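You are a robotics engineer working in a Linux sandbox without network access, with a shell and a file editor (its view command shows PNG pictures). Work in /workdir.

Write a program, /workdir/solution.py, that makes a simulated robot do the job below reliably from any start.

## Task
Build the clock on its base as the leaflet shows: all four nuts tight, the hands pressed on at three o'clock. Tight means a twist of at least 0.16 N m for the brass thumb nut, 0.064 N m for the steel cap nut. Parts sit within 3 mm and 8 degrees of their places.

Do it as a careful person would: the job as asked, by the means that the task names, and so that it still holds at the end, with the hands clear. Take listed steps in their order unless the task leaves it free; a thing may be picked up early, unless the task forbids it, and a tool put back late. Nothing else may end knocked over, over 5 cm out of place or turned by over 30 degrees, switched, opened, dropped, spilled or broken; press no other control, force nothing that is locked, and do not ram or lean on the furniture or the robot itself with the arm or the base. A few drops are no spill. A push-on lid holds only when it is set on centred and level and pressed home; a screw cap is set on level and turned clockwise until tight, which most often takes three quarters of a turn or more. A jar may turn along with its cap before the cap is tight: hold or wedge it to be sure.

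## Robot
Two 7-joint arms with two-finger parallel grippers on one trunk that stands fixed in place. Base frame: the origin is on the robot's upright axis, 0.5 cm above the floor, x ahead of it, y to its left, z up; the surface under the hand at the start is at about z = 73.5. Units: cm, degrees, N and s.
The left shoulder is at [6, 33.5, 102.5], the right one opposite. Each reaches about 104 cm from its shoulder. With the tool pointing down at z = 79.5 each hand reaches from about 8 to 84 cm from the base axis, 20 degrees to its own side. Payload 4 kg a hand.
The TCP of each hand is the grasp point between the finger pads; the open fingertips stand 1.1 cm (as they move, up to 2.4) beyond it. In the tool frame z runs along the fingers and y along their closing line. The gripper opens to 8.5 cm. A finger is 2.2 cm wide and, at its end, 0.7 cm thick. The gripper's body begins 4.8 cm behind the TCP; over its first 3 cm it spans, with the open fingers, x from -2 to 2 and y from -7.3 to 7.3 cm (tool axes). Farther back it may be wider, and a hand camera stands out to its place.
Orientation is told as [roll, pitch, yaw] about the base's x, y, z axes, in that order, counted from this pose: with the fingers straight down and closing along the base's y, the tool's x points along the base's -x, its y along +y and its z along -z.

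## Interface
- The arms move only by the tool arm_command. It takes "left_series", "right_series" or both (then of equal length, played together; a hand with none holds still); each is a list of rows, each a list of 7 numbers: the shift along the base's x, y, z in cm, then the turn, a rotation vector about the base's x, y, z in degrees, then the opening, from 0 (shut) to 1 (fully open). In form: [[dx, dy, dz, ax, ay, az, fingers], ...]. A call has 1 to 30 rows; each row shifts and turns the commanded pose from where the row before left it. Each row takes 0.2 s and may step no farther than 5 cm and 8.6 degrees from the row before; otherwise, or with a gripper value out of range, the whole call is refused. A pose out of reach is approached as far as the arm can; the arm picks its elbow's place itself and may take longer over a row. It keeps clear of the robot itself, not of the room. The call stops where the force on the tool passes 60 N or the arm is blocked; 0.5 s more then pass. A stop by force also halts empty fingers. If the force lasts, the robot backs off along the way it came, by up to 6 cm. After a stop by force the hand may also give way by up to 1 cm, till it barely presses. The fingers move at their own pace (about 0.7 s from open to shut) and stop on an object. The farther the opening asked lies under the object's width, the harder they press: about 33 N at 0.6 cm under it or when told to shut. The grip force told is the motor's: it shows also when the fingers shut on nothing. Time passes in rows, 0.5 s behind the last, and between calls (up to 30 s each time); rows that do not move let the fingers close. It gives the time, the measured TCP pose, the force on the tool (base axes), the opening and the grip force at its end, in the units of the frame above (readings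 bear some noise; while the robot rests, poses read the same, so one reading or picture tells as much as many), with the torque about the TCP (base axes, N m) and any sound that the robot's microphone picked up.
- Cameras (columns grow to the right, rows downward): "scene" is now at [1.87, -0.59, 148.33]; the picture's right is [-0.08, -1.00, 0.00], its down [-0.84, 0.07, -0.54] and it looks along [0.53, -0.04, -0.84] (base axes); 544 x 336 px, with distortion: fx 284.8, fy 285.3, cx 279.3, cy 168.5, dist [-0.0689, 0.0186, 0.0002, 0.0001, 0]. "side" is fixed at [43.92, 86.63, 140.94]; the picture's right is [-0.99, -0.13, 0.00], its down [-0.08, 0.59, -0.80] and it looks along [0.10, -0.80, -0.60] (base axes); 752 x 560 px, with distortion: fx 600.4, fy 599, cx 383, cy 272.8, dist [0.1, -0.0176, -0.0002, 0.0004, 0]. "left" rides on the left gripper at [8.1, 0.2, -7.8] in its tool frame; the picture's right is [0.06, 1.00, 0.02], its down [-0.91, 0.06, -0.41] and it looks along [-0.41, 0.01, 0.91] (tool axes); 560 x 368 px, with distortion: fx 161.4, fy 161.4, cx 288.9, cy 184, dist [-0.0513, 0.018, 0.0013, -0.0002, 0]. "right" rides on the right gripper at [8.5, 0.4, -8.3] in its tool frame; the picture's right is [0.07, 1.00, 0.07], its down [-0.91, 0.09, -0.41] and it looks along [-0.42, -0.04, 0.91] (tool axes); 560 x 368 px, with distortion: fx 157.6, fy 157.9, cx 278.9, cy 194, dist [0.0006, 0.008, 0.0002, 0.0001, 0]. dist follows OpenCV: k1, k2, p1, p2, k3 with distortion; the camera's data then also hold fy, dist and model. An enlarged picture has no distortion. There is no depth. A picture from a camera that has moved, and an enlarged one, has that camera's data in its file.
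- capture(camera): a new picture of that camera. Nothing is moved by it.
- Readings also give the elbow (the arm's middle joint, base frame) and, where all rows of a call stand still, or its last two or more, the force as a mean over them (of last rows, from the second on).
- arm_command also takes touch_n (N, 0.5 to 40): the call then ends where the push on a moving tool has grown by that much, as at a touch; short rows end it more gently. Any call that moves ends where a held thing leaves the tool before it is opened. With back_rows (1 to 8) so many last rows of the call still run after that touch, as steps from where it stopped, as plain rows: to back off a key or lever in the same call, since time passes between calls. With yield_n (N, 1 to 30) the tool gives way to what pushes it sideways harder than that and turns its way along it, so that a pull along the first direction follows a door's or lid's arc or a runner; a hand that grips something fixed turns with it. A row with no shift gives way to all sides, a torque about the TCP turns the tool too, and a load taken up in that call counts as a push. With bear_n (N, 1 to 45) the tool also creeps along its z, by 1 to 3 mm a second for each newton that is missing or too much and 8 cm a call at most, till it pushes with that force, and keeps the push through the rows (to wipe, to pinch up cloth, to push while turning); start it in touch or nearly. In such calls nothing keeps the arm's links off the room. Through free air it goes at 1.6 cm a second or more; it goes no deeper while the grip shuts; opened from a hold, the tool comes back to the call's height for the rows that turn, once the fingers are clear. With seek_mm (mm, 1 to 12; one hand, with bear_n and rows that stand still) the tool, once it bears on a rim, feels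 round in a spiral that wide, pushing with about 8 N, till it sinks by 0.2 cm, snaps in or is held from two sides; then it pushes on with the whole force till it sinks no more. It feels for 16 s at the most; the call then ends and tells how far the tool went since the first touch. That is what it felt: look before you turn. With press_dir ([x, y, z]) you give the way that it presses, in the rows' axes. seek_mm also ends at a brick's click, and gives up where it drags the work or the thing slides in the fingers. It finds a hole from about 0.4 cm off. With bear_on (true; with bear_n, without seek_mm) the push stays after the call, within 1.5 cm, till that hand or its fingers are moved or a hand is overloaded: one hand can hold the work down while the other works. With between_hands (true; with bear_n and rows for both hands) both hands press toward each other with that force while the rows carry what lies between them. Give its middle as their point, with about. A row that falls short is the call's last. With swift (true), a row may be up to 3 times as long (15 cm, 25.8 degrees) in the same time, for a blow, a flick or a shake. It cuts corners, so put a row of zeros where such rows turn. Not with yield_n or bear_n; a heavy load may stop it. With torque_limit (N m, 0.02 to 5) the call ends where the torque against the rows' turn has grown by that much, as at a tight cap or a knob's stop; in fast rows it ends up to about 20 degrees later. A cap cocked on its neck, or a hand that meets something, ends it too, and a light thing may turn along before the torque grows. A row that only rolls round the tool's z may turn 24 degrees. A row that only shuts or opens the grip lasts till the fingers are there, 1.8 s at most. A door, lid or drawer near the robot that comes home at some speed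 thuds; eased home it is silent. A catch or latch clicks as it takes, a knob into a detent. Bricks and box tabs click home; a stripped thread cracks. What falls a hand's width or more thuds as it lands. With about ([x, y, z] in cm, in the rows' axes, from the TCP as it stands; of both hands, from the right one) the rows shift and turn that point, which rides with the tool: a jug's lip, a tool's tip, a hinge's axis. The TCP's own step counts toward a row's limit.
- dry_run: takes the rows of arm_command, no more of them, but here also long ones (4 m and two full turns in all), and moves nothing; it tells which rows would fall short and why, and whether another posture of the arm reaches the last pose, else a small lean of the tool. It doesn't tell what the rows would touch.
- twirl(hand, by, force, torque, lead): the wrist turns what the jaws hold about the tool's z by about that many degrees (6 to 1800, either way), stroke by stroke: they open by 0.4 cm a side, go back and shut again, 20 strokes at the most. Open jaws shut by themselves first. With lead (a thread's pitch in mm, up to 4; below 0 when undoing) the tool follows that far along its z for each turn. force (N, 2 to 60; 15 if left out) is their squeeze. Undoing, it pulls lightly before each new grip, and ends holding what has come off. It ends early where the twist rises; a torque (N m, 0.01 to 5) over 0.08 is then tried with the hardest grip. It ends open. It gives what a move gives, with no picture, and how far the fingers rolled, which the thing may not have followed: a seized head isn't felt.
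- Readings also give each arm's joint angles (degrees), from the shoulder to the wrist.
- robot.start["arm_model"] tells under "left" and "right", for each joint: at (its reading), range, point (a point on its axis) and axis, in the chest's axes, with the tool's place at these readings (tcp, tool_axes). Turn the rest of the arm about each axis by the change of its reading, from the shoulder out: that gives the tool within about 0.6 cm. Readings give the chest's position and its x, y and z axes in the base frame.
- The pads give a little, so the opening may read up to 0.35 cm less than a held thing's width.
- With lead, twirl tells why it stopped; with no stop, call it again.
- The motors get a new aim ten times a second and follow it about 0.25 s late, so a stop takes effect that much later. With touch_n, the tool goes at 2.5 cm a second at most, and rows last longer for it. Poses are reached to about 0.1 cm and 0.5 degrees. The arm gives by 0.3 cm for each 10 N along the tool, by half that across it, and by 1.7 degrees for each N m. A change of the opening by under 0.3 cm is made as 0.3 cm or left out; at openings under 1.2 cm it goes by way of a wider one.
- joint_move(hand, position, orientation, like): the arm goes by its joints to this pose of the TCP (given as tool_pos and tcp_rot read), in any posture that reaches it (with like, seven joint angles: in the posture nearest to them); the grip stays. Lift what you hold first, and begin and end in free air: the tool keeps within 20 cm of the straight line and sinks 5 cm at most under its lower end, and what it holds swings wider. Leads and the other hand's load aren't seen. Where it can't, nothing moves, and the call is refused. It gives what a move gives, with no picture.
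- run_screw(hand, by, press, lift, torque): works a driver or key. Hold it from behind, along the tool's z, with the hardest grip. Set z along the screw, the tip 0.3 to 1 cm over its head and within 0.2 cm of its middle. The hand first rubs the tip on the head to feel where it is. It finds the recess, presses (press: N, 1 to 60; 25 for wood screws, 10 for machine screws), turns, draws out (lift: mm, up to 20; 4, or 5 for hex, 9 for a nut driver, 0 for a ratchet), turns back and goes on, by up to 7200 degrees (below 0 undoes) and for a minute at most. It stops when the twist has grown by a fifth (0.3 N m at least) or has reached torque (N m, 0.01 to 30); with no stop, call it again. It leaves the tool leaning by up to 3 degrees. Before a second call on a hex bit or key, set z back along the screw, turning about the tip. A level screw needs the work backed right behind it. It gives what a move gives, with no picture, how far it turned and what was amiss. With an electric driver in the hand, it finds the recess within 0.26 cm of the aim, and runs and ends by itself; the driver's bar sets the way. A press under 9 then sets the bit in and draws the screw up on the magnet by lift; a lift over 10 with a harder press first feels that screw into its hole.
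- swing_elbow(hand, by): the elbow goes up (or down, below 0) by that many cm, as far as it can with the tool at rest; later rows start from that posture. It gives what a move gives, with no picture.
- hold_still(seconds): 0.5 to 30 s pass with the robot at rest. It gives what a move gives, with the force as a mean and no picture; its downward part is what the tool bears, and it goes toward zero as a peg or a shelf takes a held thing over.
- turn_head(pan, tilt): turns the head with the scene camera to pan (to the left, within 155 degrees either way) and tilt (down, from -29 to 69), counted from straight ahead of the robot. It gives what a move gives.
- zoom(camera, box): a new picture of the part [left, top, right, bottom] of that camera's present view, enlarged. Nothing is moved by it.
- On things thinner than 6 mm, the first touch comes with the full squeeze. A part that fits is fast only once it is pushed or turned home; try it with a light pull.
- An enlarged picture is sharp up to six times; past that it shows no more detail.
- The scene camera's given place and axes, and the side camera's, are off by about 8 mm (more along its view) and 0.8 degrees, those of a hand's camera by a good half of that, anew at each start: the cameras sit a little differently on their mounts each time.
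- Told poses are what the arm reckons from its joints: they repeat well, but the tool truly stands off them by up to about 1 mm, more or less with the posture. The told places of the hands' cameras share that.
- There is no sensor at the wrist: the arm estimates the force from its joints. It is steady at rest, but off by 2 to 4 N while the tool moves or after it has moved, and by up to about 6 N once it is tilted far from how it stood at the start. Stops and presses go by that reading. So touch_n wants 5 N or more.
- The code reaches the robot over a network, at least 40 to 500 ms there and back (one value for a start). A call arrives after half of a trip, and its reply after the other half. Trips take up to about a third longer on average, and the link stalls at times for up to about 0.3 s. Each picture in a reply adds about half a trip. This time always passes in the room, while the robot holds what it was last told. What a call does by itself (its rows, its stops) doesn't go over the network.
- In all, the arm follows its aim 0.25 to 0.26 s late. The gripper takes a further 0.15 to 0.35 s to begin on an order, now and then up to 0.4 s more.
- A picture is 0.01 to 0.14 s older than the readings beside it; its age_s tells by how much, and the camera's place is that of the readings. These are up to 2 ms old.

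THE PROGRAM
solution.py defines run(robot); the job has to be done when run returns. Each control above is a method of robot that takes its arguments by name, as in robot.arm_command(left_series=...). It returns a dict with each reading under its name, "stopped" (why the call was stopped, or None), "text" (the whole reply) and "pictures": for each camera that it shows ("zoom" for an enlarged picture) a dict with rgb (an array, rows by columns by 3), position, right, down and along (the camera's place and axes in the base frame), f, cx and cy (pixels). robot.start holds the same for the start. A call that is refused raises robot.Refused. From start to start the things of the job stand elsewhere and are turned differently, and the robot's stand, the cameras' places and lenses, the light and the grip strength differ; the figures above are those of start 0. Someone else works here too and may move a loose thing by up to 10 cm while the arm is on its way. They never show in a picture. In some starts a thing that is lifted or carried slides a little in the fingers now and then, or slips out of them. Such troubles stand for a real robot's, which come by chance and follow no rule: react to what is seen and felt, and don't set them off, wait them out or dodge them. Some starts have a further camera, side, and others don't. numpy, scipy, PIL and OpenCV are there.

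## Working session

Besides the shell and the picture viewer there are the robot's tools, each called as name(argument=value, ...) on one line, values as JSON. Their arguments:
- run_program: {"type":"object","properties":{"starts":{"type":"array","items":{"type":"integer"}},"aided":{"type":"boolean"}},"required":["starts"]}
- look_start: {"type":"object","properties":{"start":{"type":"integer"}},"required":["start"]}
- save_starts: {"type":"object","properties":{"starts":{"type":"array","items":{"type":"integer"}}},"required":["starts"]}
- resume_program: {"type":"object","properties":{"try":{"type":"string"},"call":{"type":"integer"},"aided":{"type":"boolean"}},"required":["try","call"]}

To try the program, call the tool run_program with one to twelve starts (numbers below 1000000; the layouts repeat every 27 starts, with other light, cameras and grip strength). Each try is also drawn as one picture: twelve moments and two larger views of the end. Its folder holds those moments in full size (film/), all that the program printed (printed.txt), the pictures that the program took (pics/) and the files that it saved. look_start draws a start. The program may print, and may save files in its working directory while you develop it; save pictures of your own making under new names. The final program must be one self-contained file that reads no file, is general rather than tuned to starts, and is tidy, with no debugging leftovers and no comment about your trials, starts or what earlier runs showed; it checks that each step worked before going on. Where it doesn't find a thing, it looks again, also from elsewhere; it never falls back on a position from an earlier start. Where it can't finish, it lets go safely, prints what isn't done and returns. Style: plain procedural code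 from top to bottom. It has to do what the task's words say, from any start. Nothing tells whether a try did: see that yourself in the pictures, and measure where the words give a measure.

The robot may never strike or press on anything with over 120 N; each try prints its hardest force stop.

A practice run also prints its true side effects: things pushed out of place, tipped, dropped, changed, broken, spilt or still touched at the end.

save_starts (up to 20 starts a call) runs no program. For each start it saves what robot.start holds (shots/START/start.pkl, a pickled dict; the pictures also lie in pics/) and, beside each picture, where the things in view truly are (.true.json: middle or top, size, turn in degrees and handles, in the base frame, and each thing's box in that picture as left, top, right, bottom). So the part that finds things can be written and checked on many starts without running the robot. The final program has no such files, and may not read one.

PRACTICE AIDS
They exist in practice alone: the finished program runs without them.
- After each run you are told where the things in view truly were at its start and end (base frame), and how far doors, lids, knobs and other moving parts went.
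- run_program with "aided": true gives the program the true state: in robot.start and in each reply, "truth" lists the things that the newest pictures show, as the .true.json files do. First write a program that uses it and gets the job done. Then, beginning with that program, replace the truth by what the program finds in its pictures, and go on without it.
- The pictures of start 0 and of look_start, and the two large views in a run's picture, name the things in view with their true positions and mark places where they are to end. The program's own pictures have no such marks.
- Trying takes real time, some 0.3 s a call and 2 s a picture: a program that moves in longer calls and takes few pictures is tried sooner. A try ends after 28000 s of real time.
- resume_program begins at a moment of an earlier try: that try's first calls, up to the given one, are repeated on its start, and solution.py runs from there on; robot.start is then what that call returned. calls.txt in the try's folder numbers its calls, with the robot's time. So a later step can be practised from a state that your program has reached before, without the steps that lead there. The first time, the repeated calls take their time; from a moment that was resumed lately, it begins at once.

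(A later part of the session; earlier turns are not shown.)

```bash
cd /workdir && cat src/40_survey.py src/45_planning.py
```

```text
# ---------------------------------------------------------------- the table

def shrunk(mask, by):
    return cv2.erode(np.uint8(mask), np.ones((2 * by + 1,) * 2)) > 0


def grown(mask, by):
    return ~shrunk(~mask, by)


def blank_table(base):
    """A grid of half centimetres round the base, with masks for what is known of its points."""
    local = grid(0, 45, 85, 0.5)
    nothing = np.zeros(local.shape[:2], bool)
    return SimpleNamespace(points=placed((base[0], about_z(bearing(base[0]))), local), bare=nothing, seen=nothing,
                           typical=(abs(local[..., 0]) < 15) & (abs(abs(local[..., 1]) - 31) < 14),
                           wanted=norm(local / [34, 60, 1], 4, -1) < 1)


def chart(table, view):
    """Marks the bare table top that a view shows, and the table's outline; gives the points that are new in it."""
    pixels = project(view, table.points)
    shown = (sample(view.clear, pixels) > 0.99) & (sight(view, pixels)[..., 2] < -0.45)
    new, typical = shown & ~table.seen, shown & table.typical
    if typical.any():
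        colour = sample(cv2.GaussianBlur(np.log(view.rgb.astype(np.float32) + 6), (0, 0), 0.8), pixels)
        tone = colour @ np.array([[0.15, 1, 0], [0, -1, 0.6], [0, 0, -0.6]], np.float32)
        plain = shown & (norm(tone - np.median(tone[typical], 0), axis=-1) < 0.1)
        plain &= cv2.morphologyEx(colour, cv2.MORPH_GRADIENT, np.ones((2, 2))).max(-1) < 0.09
        _, labels = cv2.connectedComponents(np.uint8(grown(shrunk(plain, 1), 1)))
        large = np.flatnonzero(np.bincount(labels[typical])[1:] > 0.1 * typical.sum()) + 1
        table.bare = table.typical = table.bare | new & np.isin(labels, large)
    if not table.bare.any():
        raise GiveUp('the table top is not to be made out')
    hull = cv2.convexHull(cv2.findNonZero(np.uint8(table.bare)))
    table.within = cv2.fillConvexPoly(np.zeros(new.shape, np.uint8), hull, 1) > 0
    table.seen = table.seen | shrunk(shown, 6)
    return new


def blind_spot(table):
    """The middle of the largest patch on or by the table that no view has shown or been aimed at, if there is one."""
    depth = cv2.distanceTransform(np.uint8(table.wanted & grown(table.within, 20) & ~table.seen), cv2.DIST_L2, 3)
    place = table.points[np.unravel_index(depth.argmax(), depth.shape)]
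    table.wanted &= norm(table.points - place, axis=-1) > 8
    return place if depth.max() > 6 else None


def covered(view, things, points, rim):
    """Which points show within `rim` pixels of one of the things, each given by points on it."""
    mask = np.zeros(view.size[::-1], np.float32)
    for thing in things:
        hull = cv2.convexHull(project(view, thing).round().astype(np.int32))
        cv2.polylines(cv2.fillConvexPoly(mask, hull, 1), [hull], True, 1, 2 * rim + 1)
    return sample(mask, project(view, points)) > 0.5


def by_marks(view, pose, span):
    """The dial's pose, turned by up to `span` degrees to fit its hour ticks and the red mark on its y axis."""
    turns = np.arange(-span, span, 0.15)
    ticks = np.array([about_z(90 + 30 * hour) @ [r, 0, 1.5] for hour in range(12) for r in (7.38, 7.48, 7.58)])
    pixels = project(view, placed(pose, [ticks @ about_z(turn).T for turn in turns]))
    colour = sample(cv2.GaussianBlur(np.log(view.rgb.astype(np.float32) + 6), (0, 0), 1.0), pixels)
    seen = sample(cv2.erode(view.clear, np.ones((9, 9))), pixels) > 0.99
    dark = np.clip(np.median(colour[seen, 1]) - colour[..., 1], -0.2, 0.8) * seen
    red = (colour[..., 0] - colour[..., 1]) * seen
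    score = dark[:, 3:].sum(1) / (seen[:, 3:].sum(1) + 1) + np.minimum(red[:, :3], 0.5).mean(1)
    return pose[0], pose[1] @ about_z(turns[score.argmax()])


def spot(view, kind, pose, reach):
    """Finds a part within `reach` of a pose, however it is turned if it stands upright; gives (score, pose)."""
    form = form_of(kind, pose)
    poses = [shifted(stance, pose[0]) for stance in form.stances] if lean_of(pose[1]) < 1 else [pose]
    score, pose = best_of(search(view, form, start, reach) for start in poses)
    _, pose = refine([view], form, pose, [0.1, 0.1, 1e-3, 1e-4, 1e-4, 0.04])
    return score, by_marks(view, pose, 180) if kind == 'dial' else pose


def apart(kind, pose, things):
    return all(cdist(bulk(kind, pose)[:, :2], placed(other, SHAPES[name].patches[0][1])[:, :2]).min() > 0.4
               for name, other in things)


def fixtures(job):
    return [points for points in (bulk('base', job.base), job.leaflet) if len(points)]


def weighed(job, view, kind, hints):
    """Hints of a lost part count for less where a known thing shows, and far from where it was lost."""
    clock = np.vstack([bulk('base', job.base)] + [pin_tip(job.base, name) for name in PINS])
    known = [clock, *fixtures(job), *(bulk(part.kind, part.pose) for part in job.loose)]
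    places = np.array([middle_of(kind, pose) for _, pose in hints] + [job.lost_at])
    weights = 0.6 + 0.4 * np.exp(-(norm((places - job.lost_at)[:, :2], axis=1) / 20) ** 2)
    weights *= np.where(covered(view, known, places, 1), 0.5, 1)
    return [(score * weight, pose) for (score, pose), weight in zip(hints, weights) if score > 0.2]


def candidates(job, table, view, share, kinds, missing):
    """For each kind, the (score, pose) of what looks like it in a view's share of the table."""
    camera, known, results = job.at_work or 'scene', fixtures(job), {kind: [] for kind in (*kinds, missing)}
    coarse = table.points[::16, ::16][(table.within & grown(share, 8))[::16, ::16]]
    for kind in {'bridge', 'dial'} & set(results):
        results[kind] = scan(view, SHAPES[kind], coarse + 1.2 * UP * (kind == 'bridge'), 5.5)
        if kind != missing:
            best = ranked((hint for hint in results[kind] if not covered(view, known, [hint[1][0]], 0)), 0.25)[:1]
            results[kind] = [spot(look_at(job, camera, bulk(kind, pose), 2), kind, pose, 1.5) for _, pose in best]
    known += [bulk('bridge', pose) for score, pose in results.get('bridge', []) if score > 0.5]
    busy = share & grown(shrunk(table.within, 2) & ~table.bare & grown(table.seen, 5), 3)
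    cells = table.points[::6, ::6][busy[::6, ::6] & ~covered(view, known, table.points[::6, ::6] + UP, 0)]
    small = [kind for kind in SMALL_PARTS if kind in results]
    for close, group in close_ups(job, camera, cells, 4, 20) if small else ():
        for kind in small:
            results[kind] += scan(close, FALLEN[kind] if kind == missing else SHAPES[kind], cells[group], 2.1)
    return results


def find_leaflet(job, table, view):
    score, pose = best_of(scan(view, SHAPES['leaflet'], table.points[::16, ::16][table.within[::16, ::16]], 5))
    note('table', score, pose and pose[0])
    if score > (0.3 if len(job.leaflet) else 0.15):
        job.leaflet = placed(pose, np.vstack([leaflet_border(inset) for inset in np.arange(0, 14, 2)])[:, :3])


def look_over(job, kinds, pan, missing):
    """Charts the table by the scene camera, and its blind spots by the hands'; gives each (view, share, candidates)."""
    park(job)
    view = look_round(job, pan)
    if missing:
        follow_base(job)
    table = blank_table(job.base)
    share = chart(table, view)
    find_leaflet(job, table, view)
    sights = [(view, share, candidates(job, table, view, share, kinds, missing))]
    while job.hands and len(sights) < 6 and (place := blind_spot(table)) is not None:
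        view = view_from_above(job, place, place[None], 99)
        share = chart(table, view)
        note('blind', place, job.at_work, share.sum(), keep=(table.points[::2, ::2], table.bare[::2, ::2]))
        sights.append((view, share, candidates(job, table, view, share, kinds, missing)))
    return table, sights


def survey(job, kinds, pan=0, missing=None):
    """Maps the table: the leaflet, the upright parts of these kinds, clutter and bare ground.

    Gives (score, pose) for whatever else looks like the missing kind, however it lies."""
    (table, sights), found = look_over(job, kinds, pan, missing), []
    for kind in ('bridge', 'dial', *SMALL_PARTS):
        hints = [(*hint, view) for view, _, results in sights for hint in results.get(kind, [])]
        for score, pose, view in ranked(hints, 0.28):
            wanted = sum(name == kind for name, _ in found) < kinds.count(kind)
            if wanted and apart(kind, pose, found) and not covered(view, fixtures(job), [pose[0] + UP], 0):
                found.append((kind, pose))
                note('survey', kind, round(score, 2), pose[0], off_truth(job, kind, pose))
    job.loose = [SimpleNamespace(kind=kind, pose=pose, examined=False) for kind, pose in found]
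    known = fixtures(job) + [bulk(*thing) for thing in found]
    explained = np.any([share & covered(view, known, table.points, 3) for view, share, _ in sights], 0)
    job.clutter = table.points[table.within & ~table.bare & ~explained] + UP
    job.bare = table.points[::6, ::6][cv2.distanceTransform(np.uint8(table.bare), cv2.DIST_L2, 3)[::6, ::6] > 7]
    return [hint for view, _, results in sights for hint in weighed(job, view, missing, results[missing])]


def view_from_above(job, place, points, rim):
    """A view of the points from over a place, by the hand that gets there best."""
    stations = {hand: lookout(job, hand, place, 0, 15) for hand in job.hands}
    hand = min(job.hands, key=lambda side: stations[side][0] + (side != job.at_work))
    job.opening[hand] = WIDEST
    travel(job, hand, stations[hand][1])
    return look_at(job, hand, points, rim)


def views_round(job, points, rim):
    """Views of the points from three sides, by the hand that gets there best."""
    stations = {hand: [lookout(job, hand, points.mean(0), 0, 15, offset) for offset in ((2, 13), (-14, 0), (2, -13))]
                for hand in job.hands}
    hand = min(job.hands, key=lambda side: sum(min(cost, 40) for cost, _ in stations[side]) + (side != job.at_work))
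    job.opening[hand], views = WIDEST, []
    for _, pose in stations[hand]:
        travel(job, hand, pose)
        views.append(look_at(job, hand, points, rim))
    return views


def examine(job, kind, pose):
    """Has a close look near a pose for a loose part, however it lies; gives (score, pose)."""
    form, middle = FALLEN[kind], middle_of(kind, pose)
    on_clock = (abs(placed(inverse(job.base), middle)[:2]) < [19, 13]).all()
    views = views_round(job, np.vstack([bulk(kind, pose), bulk(kind, pose) + 4 * on_clock * UP]), 3.5)

    def poses(stances, heights):
        return [shifted(stance, np.append((middle - middle_of(kind, stance))[:2], job.base[0][2] + height))
                for stance in stances for height in heights]

    score, pose = recognise(views, form, poses(form.stances, [0.4]), 3)
    if score < 0.5 and on_clock:
        propped = poses(form.stances + form.propped, (0.4, 2.5, 5, 7.5))
        score, pose = best_of([(score, pose), recognise(views, form, propped, 3)])
    for pair in combinations(views, 2) if score < 0.33 else ():
        pair_score, seen = recognise(pair, form, poses(form.stances, [0.4]) + [pose], 3)
        score, pose = best_of([(score, pose), (pair_score - 0.12, seen)])
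    pose = steadied(kind, pose, LEVEL, 3)
    pose = by_marks(views[0], pose, 180) if kind == 'dial' else pose
    gap = bulk(kind, pose)[:, 2].min() - job.base[0][2]
    fitted = any(norm(chain(job.base, seat)[0] - pose[0]) < 1 for name, seat in job.fitted if name == kind)
    note('examine', kind, score, 'lean', lean_of(pose[1]), 'gap', gap, pose[0], off_truth(job, kind, pose), keep=(kind, pose, dict(job.mounts)))
    return score * (gap > -0.7 and not fitted), shifted(pose, -UP * min(gap, 0))


def enter(job, kind, pose):
    """Adds an examined part to the map."""
    job.loose.append(SimpleNamespace(kind=kind, pose=pose, examined=True))
    job.clutter = job.clutter[~covered(lens(job, 'scene'), [bulk(kind, pose)], job.clutter - UP, 3)]


def sweep(job, kind):
    """Looks by the hands' cameras on and beside the base, where the scene camera's view is poor."""
    results = []
    for place in placed(job.base, [(x, y, 1) for x, y in ((-10, 7), (10, 7), (10, -7), (-10, -7))]):
        cells = placed((place, job.base[1]), grid(0, 9, 6, 3).reshape(-1, 3))
        view = view_from_above(job, place, cells, 4)
        results += weighed(job, view, kind, scan(view, FALLEN[kind], cells, 2.1))
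    return results


def search_for(job, kind):
    """Maps the table anew, and examines what may be parts of this kind until they are found."""
    kinds = [step.kind for step in STEPS[len(job.fitted):]]
    for pan in 2 * (0, None, 30, -30):
        hints = sweep(job, kind) if pan is None else survey(job, [name for name in kinds if name != kind], pan, kind)
        tried, seen = [] if pan == 0 else tried, []
        for _, pose in ranked(hints):
            if sum(score > 0.5 for score, _ in seen) == kinds.count(kind) or len(seen) == kinds.count(kind) + 4:
                break
            if all(norm(middle_of(kind, pose) - place) > 2.5 for place in tried):
                tried.append(middle_of(kind, pose))
                seen.append(examine(job, kind, pose))
        for _, pose in ranked(seen, 0.33)[:kinds.count(kind)]:
            if all(norm(pose[0] - part.pose[0]) > 1 for part in job.loose):
                enter(job, kind, pose)
        if any(part.kind == kind for part in job.loose):
            return
    raise GiveUp(f'the {kind} is not to be found')


# ---------------------------------------------------------------- choosing a hand and a hold

def holds(kind):
    """Ways to hold a part from above, as (cost, tool pose in the part's frame)."""
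    height, width, depth = GRIPS[kind]
    places = [(0.0, (0, 0, 0), 0)]
    if kind == 'bridge':
        places = [(0.5 * abs(x) + 12 * z, (x, 0, z), heading)
                  for z in (0, 0.38) for x in (0, -2.5, 2.5, -4, 4) for heading in (0, 180)]
    elif kind == 'dial':
        places = [(0.0, 6.58 * about_z(a)[:, 0], a + b) for a in range(0, 360, 10) for b in (-90, 90)]
    elif kind in POINTERS:
        places = [(0.0, (0, 0, 0), flat) for flat in np.arange(22.5, 360, 45)]
    for tilt, aside, cost in ((0, 0, 0), (0, 0.45, 0.6), (12, 0.3, 0.8), (22, 0.55, 1.3), (32, 0.7, 2), (37, 0.7, 2.6),
                              (42, 0.7, 3.2), (48, 0.7, 4.5)):
        for extra, place, heading in places:
            axes = tool_axes(heading, tilt)
            touch = place + UP * (height - depth + (1.1 - aside) * np.sin(np.radians(tilt)))
            yield cost + extra, (touch - axes @ [-aside, 0, fingertip(width)], axes)


def side_holds(kind):
    """Ways to hold a fallen part, across its axis or along it, as (cost, tool pose in the part's frame, width)."""
    point, width = SIDE_GRIPS[kind]
    height = GRIPS[kind][0]
    headings = range(0, 360, 90 if kind in HANDS else 180 if kind in POINTERS else 360)
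    frames = [(point, about_z(heading), width) for heading in headings]
    if kind in (*HANDS, *TWIST):
        frames += [(UP * height / 2, rodrigues([side * np.pi / 2, 0, 0]), height) for side in (1, -1)]
    for (point, frame, width), tilt in product(frames, range(-170, 181, 10)):
        axes = frame @ tool_axes(0, tilt)
        for aside, bite, cost in ((0, 1.1, 0), (0.3, 0.6, 0.3), (0.8, 0.5, 1), (0.8, 0.33, 2)):
            for side in (1, -1) if aside else (1,):
                hold = point - axes @ [side * aside, 0, fingertip(width) - bite], axes
                if room(bulk(kind, (np.zeros(3), LEVEL)), hold, width + 0.9) > 0.08:
                    yield 1 + cost, hold, width


def like_poses(kind, pose):
    """The poses in which a part looks the same as in this one."""
    step = 180 if kind == 'bridge' else 360 if kind == 'dial' or kind in POINTERS else 10
    return [(pose[0], pose[1] @ about_z(turn)) for turn in range(0, 360, step)]


def nearest_like(kind, pose, axes):
    """The pose, turned as near to these axes as the part's symmetry allows."""
    likes = like_poses(kind, pose)
    if len(likes) > 2:
        return pose[0], pose[1] @ about_z(bearing(axes[:, 0] @ pose[1]))
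    return max(likes, key=lambda like: like[1][:, 0] @ axes[:, 0])


def load_of(kind, hold):
    return np.vstack([bulk(kind, inverse(hold))[::3], inverse(hold)[0]])


def reach_cost(job, hand, pose, load):
    return (strain(hand, *pose) + strain(hand, *aloft(job, pose, load))) / 2 + 0.001 * abs(posture(hand, *pose)[0][6])


def cramp(job, around, pose, opening):
    """The cost of having the gripper at this pose, for its nearness to the table and the things on it."""
    cost = crowding(headroom(pose, opening, job.base[0][2]) + 0.02)
    if cost == np.inf:
        return cost
    return max(cost / 2, crowding(room(around, pose, opening))) + min(2.0, crowding(room(job.clutter, pose, opening)))


def ways_to_take(job, hand, kind, pose, hold, width, around):
    """Gives (cost, tool pose, opening) for each way to take the part from this pose."""
    load = load_of(kind, hold)
    for at in (chain(like, hold) for like in like_poses(kind, pose)):
        cost = reach_cost(job, hand, at, load) + 3 * abs(at[1][2, 1]) if at[1][2, 2] < -0.4 else np.inf
        for extra, play in ((0, 1.4), (0.5, 0.6)) if cost < np.inf else ():
            opening = min(width + play, WIDEST)
            yield cost + extra + cramp(job, around, at, opening), at, opening


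def leaning(pose, hold, deg):
    """The part's pose leant toward one of the fingers that hold it."""
    return pose[0], pose[1] @ rodrigues(np.radians(deg) * np.cross(UP, hold[1][:, 1]))


def ways_to_put(job, hand, kind, pose, hold, around, fall):
    """Gives (cost, tool pose, (drop, lean)) for each way to put the part there, letting go up to `fall` cm early."""
    load = load_of(kind, hold)
    for like, lean in product(like_poses(kind, pose), LEANS.get(kind, [0])):
        at = chain(leaning(like, hold, lean), hold)
        cost = reach_cost(job, hand, at, load) + 0.6 * abs(lean)
        for drop in (0, 0.7, 1.4, 2.1) if cost < np.inf else ():
            if abs(lean) / 20 <= drop <= fall:
                gap = room(around, shifted(at, UP * drop), GRIPS[kind][1] + 0.5)
                yield cost + drop + crowding(gap), at, (drop, lean)


def cheapest(ways):
    return min(ways, key=lambda way: way[0], default=(np.inf, None, None))


def plan(job, part, source, step):
    """The best way for one hand to bring a part from a pose to its pin."""
    kind, width = part.kind, GRIPS[part.kind][1]
    around, target = obstacles(job, part), chain(job.base, seat_of(step))
    best = SimpleNamespace(cost=np.inf, part=part)
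    for cost, hold in holds(kind) if lean_of(source[1]) < 70 else ():
        for hand in job.hands if cost < best.cost else ():
            put_cost, put, manner = cheapest(ways_to_put(job, hand, kind, target, hold, around, step.fall))
            if cost + put_cost < best.cost:
                take_cost, take, opening = cheapest(ways_to_take(job, hand, kind, source, hold, width, around))
                if cost + put_cost + take_cost < best.cost:
                    best = SimpleNamespace(cost=cost + put_cost + take_cost, part=part, hand=hand, hold=hold,
                                           width=width, take=take, opening=opening, put=put, rest=None)
                    best.drop, best.lean = manner
    return best


def rests(kind, hold, width):
    """Gives (cost, tilt, height) for each tool pose at which the held part meets the table; upright is cheapest."""
    points = bulk(kind, inverse(hold))
    for tilt in range(-44, 65, 2):
        axes = tool_axes(0, tilt)
        heights = points @ axes[2]
        cost = (lean_of(axes @ hold[1].T) / 25) ** 2 + 2 * (heights.mean() - heights.min())
        yield cost + crowding(headroom((-UP * heights.min(), axes), width, 0) + 0.02) / 2, tilt, -heights.min()


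def ways_to_set_down(job, part, hand, hold, width):
    """Tool poses that leave the part on bare ground and as upright as can be, the best first."""
    around, load = obstacles(job, part), load_of(part.kind, hold)
    extent = cdist(load, inverse(hold)[0][None]).max()
    space = cdist(job.bare[:, :2], np.vstack([around[::3], job.clutter[::3]])[:, :2]).min(1) - extent
    awkward = (0.1 * abs(norm((job.bare - SHOULDER[hand])[:, :2], axis=1) - 48) + 0.04 * abs(job.bare[:, 1])
               - 0.4 * np.minimum(space, 6) + 50 * np.maximum(1.5 - space, 0))
    ways = []
    for (cost, tilt, height), k in product(sorted(rests(part.kind, hold, width))[:7:3], np.argsort(awkward)[:40:4]):
        for heading in range(-150, 151, 30) if cost < np.inf else ():
            axes = tool_axes(azimuth(hand, job.bare[k]) + heading, tilt)
            at = job.bare[k] + UP * height - axes @ inverse(hold)[0] * [1, 1, 0], axes
            effort = cost + awkward[k] + reach_cost(job, hand, at, load)
            if effort < np.inf:
                ways.append((effort + cramp(job, around, at, min(width + 1, WIDEST)), at))
    return sorted((way for way in ways if way[0] < np.inf), key=lambda way: way[0])


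def relay(job, part, step):
    """A way to move the part to bare ground so that it is then upright, or nearer to that, and within reach."""
    kind, around, takes = part.kind, obstacles(job, part), []
    options = [(*option, GRIPS[kind][1]) for option in holds(kind)]
    options += list(side_holds(kind)) if lean_of(part.pose[1]) > 25 and kind in SIDE_GRIPS else []
    for (cost, hold, width), hand in product(options, job.hands):
        take_cost, take, opening = cheapest(ways_to_take(job, hand, kind, part.pose, hold, width, around))
        if take_cost < np.inf:
            takes.append(SimpleNamespace(cost=cost + take_cost + min(rests(kind, hold, width))[0], part=part,
                                         hand=hand, hold=hold, width=width, take=take, opening=opening, put=None))
    for way in sorted(takes, key=lambda way: way.cost)[:12]:
        for _, way.rest in ways_to_set_down(job, part, way.hand, way.hold, way.width)[:60:3]:
            after = chain(way.rest, inverse(way.hold))
            if lean_of(part.pose[1]) > 15 or plan(job, part, upright(after), step).cost < np.inf:
                return way
    return None
```

```bash
cd /workdir && cat src/50_handling.py
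```

```text
# ---------------------------------------------------------------- taking a part

LOOSE_DOUBT = [0.2, 0.2, 0.3, 0.03, 0.03, 0.05]


def vantages(job, hand, pose, points, load=NO_LOAD):
    """Tool poses high up and some way off this one, for other lines of sight on the points; the best first."""
    heading = tool_angles(hand, *pose)[0]
    others = [aloft(job, shifted(pose, 9 * about_z(heading + a)[:, 0]), load) for a in (180, 135, 225, 90, 270, 0)]

    def cost(other):
        view = lens(job, hand, other)
        return (max(0.5, strain(hand, *other)) + crowding(room(job.leaflet, other, WIDEST))
                + 3 * screened(job, view, points.mean(0)) - 3 * in_frame(view, points).mean())

    return sorted(others, key=cost)


def fit(views, kind, starts, doubt):
    """The best fit of a part to the views from several starting poses."""
    form = form_of(kind, starts[0])
    score, pose = best_of(refine(views, form, start, doubt, (6, 4, 3, 2, 1.5, 1.2)) for start in starts)
    steady = steadied(kind, pose, starts[0][1], min(2.5, 4 / GRIPS[kind][0]))
    if steady is not pose:
        score, pose = refine(views, form, steady, [*doubt[:3], 1e-4, 1e-4, doubt[5]])
    return score, by_marks(views[-1], pose, 12) if kind == 'dial' else pose


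def outdone(views, kind, score, pose):
    """Whether another part, which looks much like this one, fits better in its place."""
    rivals = [other for group in LOOK_ALIKES if kind in group for other in group if other != kind]
    return any(score < fit(views, other, [backed_off(pose, GRIPS[other][0] - GRIPS[kind][0] + by)
                                          for by in (-0.4, 0, 0.4)], LOOSE_DOUBT)[0] for other in rivals)


def backed_off(pose, by):
    return shifted(pose, -pose[1][:, 2] * by)


def inspect(job, way):
    """Finds the part's exact pose from high up and from just above it; false if it is not where it was."""
    hand, part, kind = way.hand, way.part, way.part.kind
    planned = chain(way.take, inverse(way.hold))
    job.opening[hand] = WIDEST
    travel(job, hand, vantages(job, hand, way.take, bulk(kind, planned))[0])
    score, pose = spot(look_at(job, hand, bulk(kind, planned), 3), kind, planned, 2.5)
    note('spot', kind, score, off_truth(job, kind, pose))
    if score < 0.2 or lean_of(planned[1]) > 15 and norm(pose[0] - planned[0]) > 1:
        if not part.examined:
            return False
        pose = planned
    high = look_at(job, hand, bulk(kind, pose), 0.8)
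    hover = backed_off(shifted(way.take, pose[0] - planned[0]), GRIPS[kind][2] + 2.5)
    job.opening[hand] = way.opening
    travel(job, hand, hover)
    if lower(job, hand, hover[0][2]) > 0.5:
        return False
    low = look_at(job, hand, bulk(kind, shifted(pose, 0.5 * UP)), 1.0)
    top = placed(pose, form_of(kind, pose).edges[:, :3].mean(0))
    rises = np.arange(-0.2, 0.3, 0.1) if part.examined else job.base[0][2] - pose[0][2] + np.arange(-0.2, 1.7, 0.2)
    starts = [shifted(pose, at_height(high, project(high, top), top[2] + rise) - top) for rise in rises]
    score, pose = fit([high, low], kind, starts, LOOSE_DOUBT)
    if outdone([high, low], kind, score, pose):
        note('OUTDONE')
        return False
    part.pose = nearest_like(kind, pose, planned[1])
    note('inspect', kind, score, off_truth(job, kind, pose), 'lean', lean_of(pose[1]), keep=(kind, pose, job.mounts[hand]))
    still_there = agreement(low, form_of(kind, pose), pose) > 0.22
    confirms = part.examined and norm(pose[0] - planned[0]) < 0.4
    return still_there and score > (0.28 if confirms else 0.4) and part.pose[1][:, 0] @ planned[1][:, 0] > 0.97


def holding(job, way):
    return job.opening[way.hand] == 0 and abs(job.reading[way.hand + '_opening'] + 0.05 - way.width) < 0.35


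def in_hand(job, way):
    """Looks at the part between the fingers and corrects its pose in the tool's frame; tells whether it is there."""
    kind, now = way.part.kind, tool(job, way.hand)
    if not holding(job, way):
        return False
    pose = chain(now, way.held)
    view = look_at(job, way.hand, bulk(kind, pose), 0.8)
    ahead, turn = np.cross(UP, now[1][:, 1]), 1e-3 if kind == 'anchor' else 0.02
    slides = np.arange(-0.6, 0.7, 0.15)
    score, seen = fit([view], kind, [shifted(pose, ahead * by) for by in slides], [0.1, 0.1, 1e-3, 0.02, 0.02, turn])
    if norm(seen[0] - pose[0]) > 0.13 or score < 0.45:
        _, sunk = fit([view], kind, [shifted(pose, UP * (by - 0.3)) for by in slides],
                      [0.02, 0.02, 0.3, 0.02, 0.02, turn])
        score, seen = fit([view], kind, [seen, sunk], [0.3, 0.3, 0.3, 0.05, 0.05, turn])
    note('in hand', kind, score, (seen[0] - pose[0]) @ np.column_stack([ahead, now[1][:, 1], UP]), 'lean', lean_of(seen[1]), off_truth(job, kind, seen), job.reading[way.hand + '_opening'], keep=(kind, pose, job.mounts[way.hand], seen))
    if score > 0.3 and lean_of(pose[1]) < 15:
        way.held = chain(inverse(now), nearest_like(kind, seen, pose[1]))
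    return score > 0.25


def take(job, way):
    """Grips the part and lifts it; tells whether it came along."""
    hand, at = way.hand, chain(way.part.pose, way.hold)
    move(job, hand, backed_off(at, GRIPS[way.part.kind][2] + 0.8))
    blocked = shift_by(job, hand, at[0] - tool(job, hand)[0], pace=0.4, touch_n=11)
    miss = (at[0] - tool(job, hand)[0]) @ at[1]
    way.held = shifted(inverse(way.hold), miss * [1, 0, 1])
    if not blocked or norm(miss) < 0.2:
        grip(job, hand, 0)
    note('take', way.part.kind, miss, job.reading[hand + '_opening'], bool(blocked))
    if not holding(job, way):
        grip(job, hand, way.opening)
    shift_by(job, hand, 3 * UP, pace=0.75)
    return in_hand(job, way) if way.put else holding(job, way)


def let_go(job, hand, kind, width):
    grip(job, hand, width + 0.5)
    shift_by(job, hand, UP * (GRIPS[kind][2] + 2.5), pace=1.0)


def lower(job, hand, level, pace=0.5):
    """Lowers the tool to a level, or until what it holds rests on something; gives how far it is still above."""
    stalls = 0
    while stalls < 2:
        above = tool(job, hand)[0][2] - level
        if above < 0.05 or not shift_by(job, hand, -above * UP, pace=pace, touch_n=8):
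            break
        stalls += (above - tool(job, hand)[0][2] + level < 0.1) * (1 + (job.reading[hand + '_force'][2] > 3))
    return tool(job, hand)[0][2] - level


def set_down(job, way):
    """Leaves the held part on bare ground, or else where it was taken; gives its pose there."""
    hand, kind = way.hand, way.part.kind
    rest = way.rest or cheapest(ways_to_set_down(job, way.part, hand, way.hold, way.width))[1] or way.take
    travel(job, hand, rest, load_of(kind, way.hold))
    lower(job, hand, rest[0][2] + 1)
    lower(job, hand, rest[0][2] - 0.05, 0.3)
    pose = chain(tool(job, hand), way.held)
    note('set down', tool_angles(hand, *rest), tool(job, hand)[0] - rest[0], 'lean', lean_of(pose[1]), job.reading[hand + '_opening'])
    let_go(job, hand, kind, way.width + 0.5)
    return pose


def draw_out(job, part):
    """Slides the bridge lengthwise out of a gap that is too narrow for the fingers, by pressing on its leading end."""
    around, ways = obstacles(job, part), []
    for pose in like_poses('bridge', part.pose):
        ahead = placed(inverse(pose), np.vstack([around, job.clutter])) - [21, 0, 1.5]
        in_way = (abs(ahead) < [9, 1.3, 1.4]).all(1).sum()
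        for hand, heading, tilt in product(job.hands, range(0, 360, 90), (0, 20, 35)):
            axes = pose[1] @ tool_axes(heading, tilt)
            track = [(placed(pose, [x, 0, 0.5]) - axes @ [-min(1.1, tilt), 0, fingertip(0)], axes)
                     for x in range(9, 26, 2)]
            cost = max(reach_cost(job, hand, at, NO_LOAD) + crowding(room(around, at, 0)) for at in track)
            ways.append((cost + in_way + tilt / 20, hand, track))
    cost, hand, track = cheapest(ways)
    note('DRAW', cost, hand, tool_angles(hand, *track[0]), track[0][0], track[-1][0])
    if cost < np.inf:
        job.opening[hand] = 0.05
        travel(job, hand, track[0])
        lower(job, hand, track[0][0][2])
        send(job, hand, [STILL] * 4 + rows_through([track[0]] + path(hand, track[0], track[-1], 0.7)), bear_n=12,
             press_dir=[0, 0, -1])
        note('drawn', tool(job, hand)[0] - track[-1][0], job.reading[hand + '_force'])
        shift_by(job, hand, 4 * UP)


# ---------------------------------------------------------------- setting a part on its pin

def seat_of(step):
    return np.array([*PINS[step.pin][:2], step.home]), about_z(step.direction)


def locate_base(job, hand, goal, kind=None, held=None):
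    """Finds the base anew from the pins near a tool pose, seen from two places or more."""
    load = load_of(kind, inverse(held)) if held else NO_LOAD
    fitted = [name for name, _ in job.fitted]
    names = ['centre', 'three', 'nine', 'bell'] + ['barrel', 'third', 'escape', 'anchor'] * ('bridge' not in fitted)
    names += ['one', 'five', 'seven', 'eleven'] * ('dial' not in fitted)
    if kind not in ('bridge', 'dial'):
        names = sorted(names, key=lambda name: norm((pin_tip(job.base, name) - goal[0])[:2]))[:6]
    tips = np.array([pin_tip(job.base, name) for name in names])
    first, *others = vantages(job, hand, goal, tips, load)
    sightings = []
    for station in (first, aloft(job, goal, load), *(other for other in others if strain(hand, *other) < np.inf)):
        travel(job, hand, station, load)
        if held and not holding(job, job.way):
            break
        wide = lens(job, hand)
        free = cdist(project(wide, tips), project(wide, placed(tool(job, hand), load))).min(1) > 12
        sightings += sight_pins(job, hand, job.base, [name for name, seen in zip(names, free) if seen], 0.6)
        if station is not first and len(sightings) >= 4:
            _, base, misses = adjust(sightings, job.mounts[hand], job.base, MOUNT_DOUBT / 1000, [0.5, 0.5, 0.1, 3])
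            note('locate', len(sightings), np.percentile(misses, [50, 75, 100]), base[0] - job.base[0], off_truth(job, 'base', base))
            if (misses < 0.1).sum() >= max(4, 0.6 * len(misses)):
                job.base = base
                return True
    return False


def settle(job, hand, held, target, lever=0.0, slack=0.0):
    """Brings the held part right over a pose. The arm leaves out tiny steps, so each rides on a hop."""
    for attempt in range(10):
        now = chain(tool(job, hand), held)
        shift = (target[0] - now[0]) * [1, 1, 0]
        turn = np.clip(wrap(bearing(target[1][:, 0]) - bearing(now[1][:, 0])), -8, 8) * (lever > 0)
        miss = norm(shift) + abs(np.radians(turn)) * lever / 2
        if miss < 0.025 + 0.005 * attempt + slack:
            break
        gain = 0.5 if attempt and miss < 0.15 else 1
        goal = chain((now[0] + gain * shift + 0.3 * UP, about_z(gain * turn) @ now[1]), inverse(held))
        if send(job, hand, np.round(rows_through([tool(job, hand), goal, shifted(goal, -0.3 * UP)]) + [STILL], 4)):
            break
    note('settle', attempt, miss, turn)


def thread_on(job, way, tip):
    """Brings the held part to the pose in which it meets the tip of its pin, and onto the pin."""
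    hand = way.hand
    for attempt in range(4):
        lower(job, hand, chain(tip, inverse(way.held))[0][2] + 0.3)
        if not in_hand(job, way):
            return False
        settle(job, hand, way.held, tip, {'bridge': 11.8, 'dial': 6.6}.get(way.part.kind, 0))
        level = chain(tip, inverse(way.held))[0][2]
        felt = ''
        if lower(job, hand, level - 0.55, 0.15) > 0.25 and attempt:
            felt = send(job, hand, [STILL] * 3, bear_n=8, seek_mm=3.5, press_dir=[0, 0, -1]) or ''
        depth = level - tool(job, hand)[0][2]
        note('gate', attempt, -depth, job.reading[hand + '_force'])
        if depth > (0.12 if 'two sides' in felt else 0.3):
            return True
        if depth > -0.6:
            way.held = shifted(way.held, tool(job, hand)[1][2] * min(depth + 0.05, 0))
        shift_by(job, hand, 0.5 * UP)
    return False


def rock(job, way, deg):
    """Rocks the held part about its axis under a light push, so that its holes find their pins."""
    part = chain(tool(job, way.hand), way.held)
    poses = [chain(turned(part, deg * k / 2), inverse(way.held)) for k in (0, 1, 2, 1, 0, -1, -2, -1, 0)]
    send(job, way.hand, rows_through(poses), bear_n=6, press_dir=[0, 0, -1])


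def set_on(job, step, way):
    """Threads the held part on its pin and lowers it; false if it is lost on the way or has been lifted off again."""
    hand, kind = way.hand, step.kind
    if not locate_base(job, hand, way.put, kind, way.held) or not in_hand(job, way):
        return False
    seat = nearest_like(kind, chain(job.base, seat_of(step)), chain(way.put, way.held)[1])
    target = leaning(seat, way.hold, way.lean)
    above = aloft(job, chain(target, inverse(way.held)), load_of(kind, inverse(way.held)))
    move(job, hand, above)
    if thread_on(job, way, shifted(target, UP * (step.entry - step.home))):
        level = chain(target, inverse(way.held))[0][2] + (way.drop or -0.1)
        for deg in (1, 1, 1.6, 2.4):
            if lower(job, hand, level, 0.3) < 0.4 or kind not in ('bridge', 'dial'):
                break
            note('ROCK', tool(job, hand)[0][2] - level)
            rock(job, way, deg)
        note('lowered', tool(job, hand)[0][2] - level, way.drop, job.reading[hand + '_force'], job.reading[hand + '_opening'])
        return True
    for _ in range(3):
        if holding(job, way) and not shift_by(job, hand, UP * (above[0] - tool(job, hand)[0]), 0.5, touch_n=7):
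            return False
    return True


def seen_on_pin(views, step, seat):
    """The pose in which the views show the part on its pin, or None."""
    form = SHAPES[step.kind]
    poses = [shifted(turned(seat, turn), UP * rise) for rise in np.arange(0, step.entry - step.home + 0.1, 0.2)
             for turn in (range(-24, 25, 3) if step.kind in POINTERS else [0])]
    starts = ranked((np.mean([search(view, form, pose, 0.1)[0] for view in views]), pose) for pose in poses)
    score, pose = fit(views, step.kind, [pose for _, pose in starts[:12]], [0.05, 0.05, 0.2, 0.02, 0.02, 0.05])
    pose = nearest_like(step.kind, pose, seat[1])
    note('seated', step.kind, len(views), score, pose[0] - seat[0], bearing(pose[1][:, 0] @ seat[1]), 'true', off_truth(None, step.kind, seat))
    return pose if score > 0.3 and norm((pose[0] - seat[0])[:2]) < 0.5 else None


def check_seat(job, step, rise=0.0):
    """Looks at the part on its pin; gives its pose, if seen, and whether it points right and is `rise` above home."""
    hand, seat = job.at_work, chain(job.base, seat_of(step))
    points = bulk(step.kind, shifted(seat, 0.3 * UP))
    views = [look_at(job, hand, points, 1)]
    move(job, hand, aloft(job, tool(job, hand)))
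    job.opening[hand] = WIDEST
    travel(job, hand, vantages(job, hand, tool(job, hand), points)[0])
    for second_look in (False, True):
        views += views_round(job, points, 1.5) if second_look else [look_at(job, hand, points, 1)]
        pose = seen_on_pin(views, step, seat)
        if pose and -0.45 < pose[0][2] - seat[0][2] < rise + 0.27 and abs(bearing(pose[1][:, 0] @ seat[1])) < 4.5:
            return pose, True
    return pose, False


def press_home(job, step, way):
    """Presses a clock hand down by its hub, with the fingertips astride the arbor, until it snaps on."""
    hand, axes = way.hand, way.put[1]
    hub = shifted(chain(job.base, seat_of(step)), UP * (GRIPS[step.kind][0] + 0.45))
    held = np.array([-min(1.1, tool_angles(hand, *way.put)[1] / 8), 0, fingertip(0.7)]), axes.T @ hub[1]
    job.opening[hand] = 2.0
    travel(job, hand, chain(hub, inverse(held)))
    lower(job, hand, chain(hub, inverse(held))[0][2])
    settle(job, hand, held, hub)
    grip(job, hand, 0.7)
    for force in (12, 22, 32, 40):
        if 'snap' not in job.heard and job.reading[hand + '_opening'] < 1.1:
            shift_by(job, hand, -UP * (0.6 + 0.04 * force), pace=0.15, touch_n=force)
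            note('press', force, chain(tool(job, hand), held)[0] - hub[0] + 0.45 * UP, job.heard, job.reading[hand + '_opening'], job.reading[hand + '_force'])
    shift_by(job, hand, 1.2 * UP)
    let_go(job, hand, step.kind, 1.5)
```

```bash
cd /workdir && cat src/60_nuts.py src/70_anchor.py src/90_run.py; cat dev/wrap.py
```

```text
# ---------------------------------------------------------------- nuts

def plan_strokes(job, step):
    """The hand, the hold, and the nut's direction at the start of a stroke with the stroke's length."""
    around, seat = obstacles(job), chain(job.base, seat_of(step))
    ways = []
    for (cost, hold), hand in product(holds(step.kind), job.hands):
        turns = azimuth(hand, seat[0]) + np.arange(153, -154, -9)
        costs = np.array([reach_cost(job, hand, pose, load_of(step.kind, hold))
                          + crowding(room(around, pose, GRIPS[step.kind][1] + 0.8))
                          for pose in (chain((seat[0], about_z(turn)), hold) for turn in turns)])
        ways += [(cost + costs[first:last + 1].max() + 45 / (last - first) + 0.2 * (hand != job.at_work),
                  (hand, hold, turns[first], turns[first] - turns[last]))
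                 for first in range(len(turns)) for last in range(first + 2, len(turns))]
    if cheapest(ways)[0] == np.inf:
        raise GiveUp(f'there is no room to turn the {step.kind}')
    return cheapest(ways)[1]


def twist(job, hand, nut):
    """The torque on the tool about the nut's axis."""
    lever = (tool(job, hand)[0] - nut[0]) / 100
    return job.reading[hand + '_moment'][2] + np.cross(lever, job.reading[hand + '_force'])[2]


def stroke(job, hand, hold, nut, deg, sink):
    """Grips the nut, turns it clockwise, lets go and turns back; gives the twist that letting go took away."""
    pace = 20 if norm(hold[0][:2]) < 0.01 and sink else 8.2

    def arc(start, end):
        return [chain(shifted(turned(nut, -turn), -UP * sink * max(turn, start) / deg), hold)
                for turn in np.linspace(start, end, int(abs(end - start) / pace) + 2)]

    wide = job.opening[hand]
    settle(job, hand, inverse(hold), nut, slack=0.03)
    job.opening[hand] = 0
    stopped = send(job, hand, [STILL] + rows_through(arc(0, deg)) + [STILL])
    done = tool_angles(hand, *chain(nut, hold))[0] - tool_angles(hand, *tool(job, hand))[0]
    borne = twist(job, hand, nut)
    note('stroke', round(deg), round(done), job.reading[hand + '_opening'], job.reading[hand + '_force'], job.reading[hand + '_grasp_force'])
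    grip(job, hand, wide)
    borne -= twist(job, hand, nut)
    note('twist', borne)
    send(job, hand, rows_through([tool(job, hand)] + arc(done, 0)) + [STILL])
    return 0.0 if stopped else borne


def bears_twist(job, hand, hold, nut, length, needed):
    """Turns the nut on in short strokes until it has borne its twist, which peaks where the fingers climb a corner.

    Single readings scatter, so the most promising stroke is repeated and judged by its mean."""
    twists = {deg: [stroke(job, hand, hold, nut, deg, 0)] for deg in np.linspace(min(45, length), 7.5, 6)}
    for _ in range(18):
        deg = max(twists, key=lambda by: np.mean(twists[by][-3:]) + 0.1 / np.sqrt(len(twists[by])))
        twists[deg].append(stroke(job, hand, hold, nut, deg, 0))
        if np.mean(twists[deg][-3:]) > needed + 0.035:
            return True
    return False


def screw_down(job, step, rise):
    """Runs the nut down by `rise` and tightens it; tells whether it bore its twist."""
    hand, hold, first, length = plan_strokes(job, step)
    note('strokes', hand, tool_angles(hand, *hold)[1], inverse(hold)[0], first, length)
    job.opening[hand] = GRIPS[step.kind][1] + 0.8
    locate_base(job, hand, chain((chain(job.base, seat_of(step))[0], about_z(first)), hold))
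    home = chain(job.base, seat_of(step))[0], about_z(first)
    travel(job, hand, chain(home, hold))
    lower(job, hand, chain(home, hold)[0][2] + rise)
    sink = PITCH * length / 360
    for height in np.arange(rise, 0, -sink):
        stroke(job, hand, hold, shifted(home, UP * height), length * min(1.0, height / sink + 0.1), sink)
    tight = bears_twist(job, hand, hold, home, length, TWIST[step.kind])
    let_go(job, hand, step.kind, GRIPS[step.kind][1] + 0.3)
    return tight


def tighten(job, step):
    rise, home = THREAD, False
    for _ in range(3):
        tight = screw_down(job, step, rise)
        pose, home = check_seat(job, step)
        note('TIGHT', tight, home)
        if tight and home:
            return
        rise = np.clip(pose[0][2] - job.base[0][2] - step.home, 0, THREAD) if pose else 0
    if not home:
        raise GiveUp(f'the {step.kind} does not run down its thread')
    job.faults.append(f'a {step.kind} is as tight as the fingers can make it, but its twist reads too low')


# ---------------------------------------------------------------- the anchor

def anchor_turn(job, seat):
    """By how many degrees the anchor is askew, as its arms on either side of the bridge show."""
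    form = SHAPES['anchor arms']
    view = view_from_above(job, placed(seat, [-3, 0, 0]), bulk('anchor arms', seat), 1)
    _, pose = best_of(search(view, form, turned(seat, turn), 0.4, 30) for turn in range(-14, 15, 2))
    score, pose = refine([view], form, pose, [0.1, 0.1, 0.1, 1e-4, 1e-4, 0.05])
    note('ANCHOR', score, bearing(pose[1][:, 0] @ seat[1]), off_truth(job, 'anchor', pose))
    return bearing(pose[1][:, 0] @ seat[1])


def push_anchor(job, seat):
    """Squares the anchor by pushing on the backs of both its arms, with the fingers astride the bridge."""
    around, ways = obstacles(job), []
    for hand, side, tilt, roll in product(job.hands, (1, -1), range(-36, 37, 12), (0, 6, -6)):
        axes = seat[1] @ tool_axes(90 - 90 * side, tilt, roll)
        pose = placed(seat, [-0.55, 0, -0.1 - abs(roll) / 30]) - axes @ [1.1 * side, 0, fingertip(3.8)], axes
        cost = reach_cost(job, hand, pose, NO_LOAD) + crowding(room(around, pose, 3.8))
        ways.append((cost + abs(tilt) / 12 + abs(roll) / 4, hand, pose))
    cost, hand, pose = cheapest(ways)
    note('PUSH', cost, hand, tool_angles(hand, *pose))
    if cost < np.inf:
        job.opening[hand] = 3.8
        travel(job, hand, pose)
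        if lower(job, hand, pose[0][2]) < 0.15:
            shift_by(job, hand, 0.8 * seat[1][:, 0], 0.15, touch_n=10)
            note('pushed', placed(inverse(seat), tool(job, hand)[0]) - placed(inverse(seat), pose[0]), job.reading[hand + '_force'])
            shift_by(job, hand, -0.6 * seat[1][:, 0], 0.15)
        shift_by(job, hand, 5 * UP)


def keep_anchor_straight(job):
    """The anchor turns freely, and work on the clock can jolt it round; tells whether it is straight."""
    seat = chain(job.base, dict(job.fitted)['anchor'])
    for _ in range(2):
        if abs(anchor_turn(job, seat)) < 4.5:
            return True
        push_anchor(job, seat)
    return abs(anchor_turn(job, seat)) < 8


# ---------------------------------------------------------------- the job

def choose(job, step):
    """The way to take a part for this step to its pin, or else to a better place."""
    for attempt in range(3):
        if attempt or all(part.kind != step.kind for part in job.loose):
            search_for(job, step.kind)
        ways = [plan(job, part, part.pose, step) for part in job.loose if part.kind == step.kind]
        best = min(ways, key=lambda way: way.cost)
        way = best if best.cost < np.inf else relay(job, best.part, step)
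        if way:
            return way
        if step.kind == 'bridge' and best.part.examined:
            draw_out(job, best.part)
    raise GiveUp(f'the {step.kind} cannot be gripped where it lies')


def bring(job, step):
    """One attempt to fetch a part and leave it on its pin; tells whether it sits there as it should."""
    job.way = way = choose(job, step)
    note('==', step.kind, step.pin, 'direct' if way.put else 'RELAY', way.hand, way.cost, tool_angles(way.hand, *way.take), tool_angles(way.hand, *(way.put or way.rest))[:2], way.width, way.opening)
    job.heard = ''
    arrived = inspect(job, way) and take(job, way) and way.put and set_on(job, step, way)
    job.loose, job.lost_at = [part for part in job.loose if part is not way.part], tool(job, way.hand)[0]
    pose, sits = None, False
    if arrived:
        let_go(job, way.hand, step.kind, way.width)
        pose, sits = check_seat(job, step, THREAD + 0.1 if step.kind in TWIST else 0.3 * (step.kind in HANDS))
    elif laden(job):
        score, pose = examine(job, step.kind, set_down(job, way))
        pose = pose if score > 0.33 else None
    if pose is None:
        note('LOST', step.kind)
        search_for(job, step.kind)
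    elif not sits:
        enter(job, step.kind, pose)
    return sits


def laden(job):
    return job.at_work and job.opening[job.at_work] == 0 and grip(job, job.at_work, 0) > 0.1


def press_on(job, step):
    for _ in range(3):
        if 'snap' not in job.heard:
            press_home(job, step, job.way)
    if 'snap' not in job.heard or not check_seat(job, step)[1]:
        raise GiveUp(f'the {step.kind} is not pressed home')


def prepare(robot):
    job = SimpleNamespace(robot=robot, reading=robot.start, opening=dict.fromkeys(SIDE, WIDEST), at_work=None,
                          mounts={camera: np.zeros(6) for camera in (*SIDE, 'scene')}, ways_round=(0, 180),
                          leaflet=np.zeros((0, 3)), hands=[], fitted=[], loose=[], faults=[], way=None, heard='')
    job.base = about_z(robot.start['head pan, tilt'][0]) @ [60, 0, 73.5], LEVEL
    job.reds = dict.fromkeys(job.mounts, 1.0)
    job.lenses = {hand: camera_of(make_view(robot.start['pictures'][hand], np.zeros(6))) for hand in SIDE}
    job.brackets = {hand: chain(inverse(tool(job, hand)), job.lenses[hand].told) for hand in SIDE}
    return job


def get_bearings(job):
    for hand in SIDE:
        straighten(job, hand)
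    job.base = find_base(job)
    job.lost_at = job.base[0]
    survey(job, [])
    job.hands = [hand for hand in sorted(SIDE, key=lambda side: SIDE[side] * job.base[0][1]) if calibrate(job, hand)]
    if not job.hands:
        raise GiveUp("the hands' cameras do not show the pins of the base")
    park(job)
    align_scene_camera(job)
    survey(job, [step.kind for step in STEPS])


def assemble(job):
    for step in STEPS[len(job.fitted):]:
        note('state', len(job.fitted), keep=snapshot(job))
        if not any(bring(job, step) for _ in range(10)):
            raise GiveUp(f'the {step.kind} could not be set on its pin')
        if step.kind in TWIST:
            tighten(job, step)
        if step.kind in HANDS:
            press_on(job, step)
        job.fitted.append((step.kind, seat_of(step)))
        if step.kind in (*TWIST, *HANDS) and not keep_anchor_straight(job) and step is STEPS[-1]:
            job.faults.append('the anchor is askew')


def retire(job):
    """Leaves the hands empty and clear of the work."""
    if laden(job):
        set_down(job, job.way)
    park(job)


def run(robot):
    job = prepare(robot)
    try:
        get_bearings(job)
        assemble(job)
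    except (GiveUp, robot.Refused) as reason:
        job.faults += [str(reason), 'still to be fitted: ' + ', '.join(step.kind for step in STEPS[len(job.fitted):])]
    with suppress(robot.Refused):
        retire(job)
    print('The clock is not finished: ' + '; '.join(job.faults) + '.' if job.faults else 'The clock is built.')


# ======== dev wrapper
import pickle as _pk, traceback as _tb, time as _tm
np.set_printoptions(precision=2, suppress=True, linewidth=200)
_KIND = {'spring barrel':'barrel','centre wheel':'centre wheel','copper third wheel':'third wheel','steel escape wheel':'escape wheel','black anchor':'anchor','clock bell':'bell','small hour wheel':'hour wheel','brass thumb nut':'thumb nut','short hour hand':'hour hand','long minute hand':'minute hand','steel cap nut':'cap nut','brass bridge':'bridge','dial ring':'dial','clock base':'base'}
_NOTES = []; _KEPT = []
def note(*a, keep=None):
    _NOTES.append('#%d t%.0f ' % (LOGGED.n, LOGGED.t) + ' '.join(str(round(float(x), 2) if isinstance(x, (float, np.floating)) else x) for x in a))
    if keep is not None: _KEPT.append((LOGGED.n, a[0], keep))
def _tpose(t):
    k = _KIND[t['name']]; yaw = t['yaw'] + {'anchor': 180, 'minute hand': 90}.get(k, 0); off = {'anchor': .43, 'hour hand': 2.13, 'minute hand': 3.2}.get(k, 0)
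    return np.r_[t['centre'][:2], t['foot_top_z'][0]] - about_z(yaw)[:, 0] * off, yaw, t['tilt']
def off_truth(job, kind, pose):
    T = [_tpose(t) for t in LOGGED.truth if _KIND.get(t['name']) == kind]
    if not T: return '-'
    p, yaw, tilt = min(T, key=lambda t: norm(t[0] - pose[0]))
    return 'off %s %s tilt %s' % (pose[0] - p, round(wrap(bearing(pose[1][:, 0]) - yaw), 1) if len(like_poses(kind, pose)) < 3 else '', tilt)
def snapshot(job):
    d = {k: v for k, v in vars(job).items() if k not in ('robot', 'reading', 'lenses')}
    d['reading'] = {k: v for k, v in job.reading.items() if k not in ('pictures', 'truth')}
    d['lenses'] = {c: SimpleNamespace(**{k: x for k, x in vars(v).items() if k not in ('rgb', 'clear', 'gx', 'gy', 'layers')}) for c, v in job.lenses.items()}
    return _pk.dumps(d)
class _Logged:
    def __init__(s, robot):
        s.r = robot; s.start = robot.start; s.Refused = robot.Refused; s.log = []; s.n = 0; s.t = 0; s.truth = []; s.add('start', {}, robot.start)
    def add(s, name, k, r):
        d = dict(r); d['pictures'] = {c: {a: b for a, b in p.items() if a != 'rgb'} for c, p in r.get('pictures', {}).items()}
        s.log.append((name, k, d)); s.t = r.get('time', s.t)
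        if d['pictures']: s.truth = r.get('truth') or []
    def __getattr__(s, name):
        def f(**k):
            try: r = getattr(s.r, name)(**k)
            except s.Refused as e:
                note('REFUSED', name, e); raise
            s.n += 1; s.add(name, k, r)
            if name not in ('capture', 'zoom'):
                ex = [l[:100] for l in r['text'].split('\n') if not l.startswith(('left_', 'right_', 'time', 'chest', 'head')) and 'joints allow' not in l and 'as was asked' not in l and 'amount asked' not in l]
                if ex: note('  >>', ex)
            return r
        return f
_run = run
def run(robot):
    global LOGGED
    LOGGED = w = _Logged(robot); t = _tm.time(); c = _tm.process_time()
    try: _run(w)
    except Exception: note(_tb.format_exc())
    note('calls', w.n, 'real', round(_tm.time() - t), 'cpu', round(_tm.process_time() - c))
    _pk.dump(w.log, open('log.pkl', 'wb')); _pk.dump(_KEPT, open('kept.pkl', 'wb')); open('notes.txt', 'w').write('\n'.join(_NOTES) + '\n')
```

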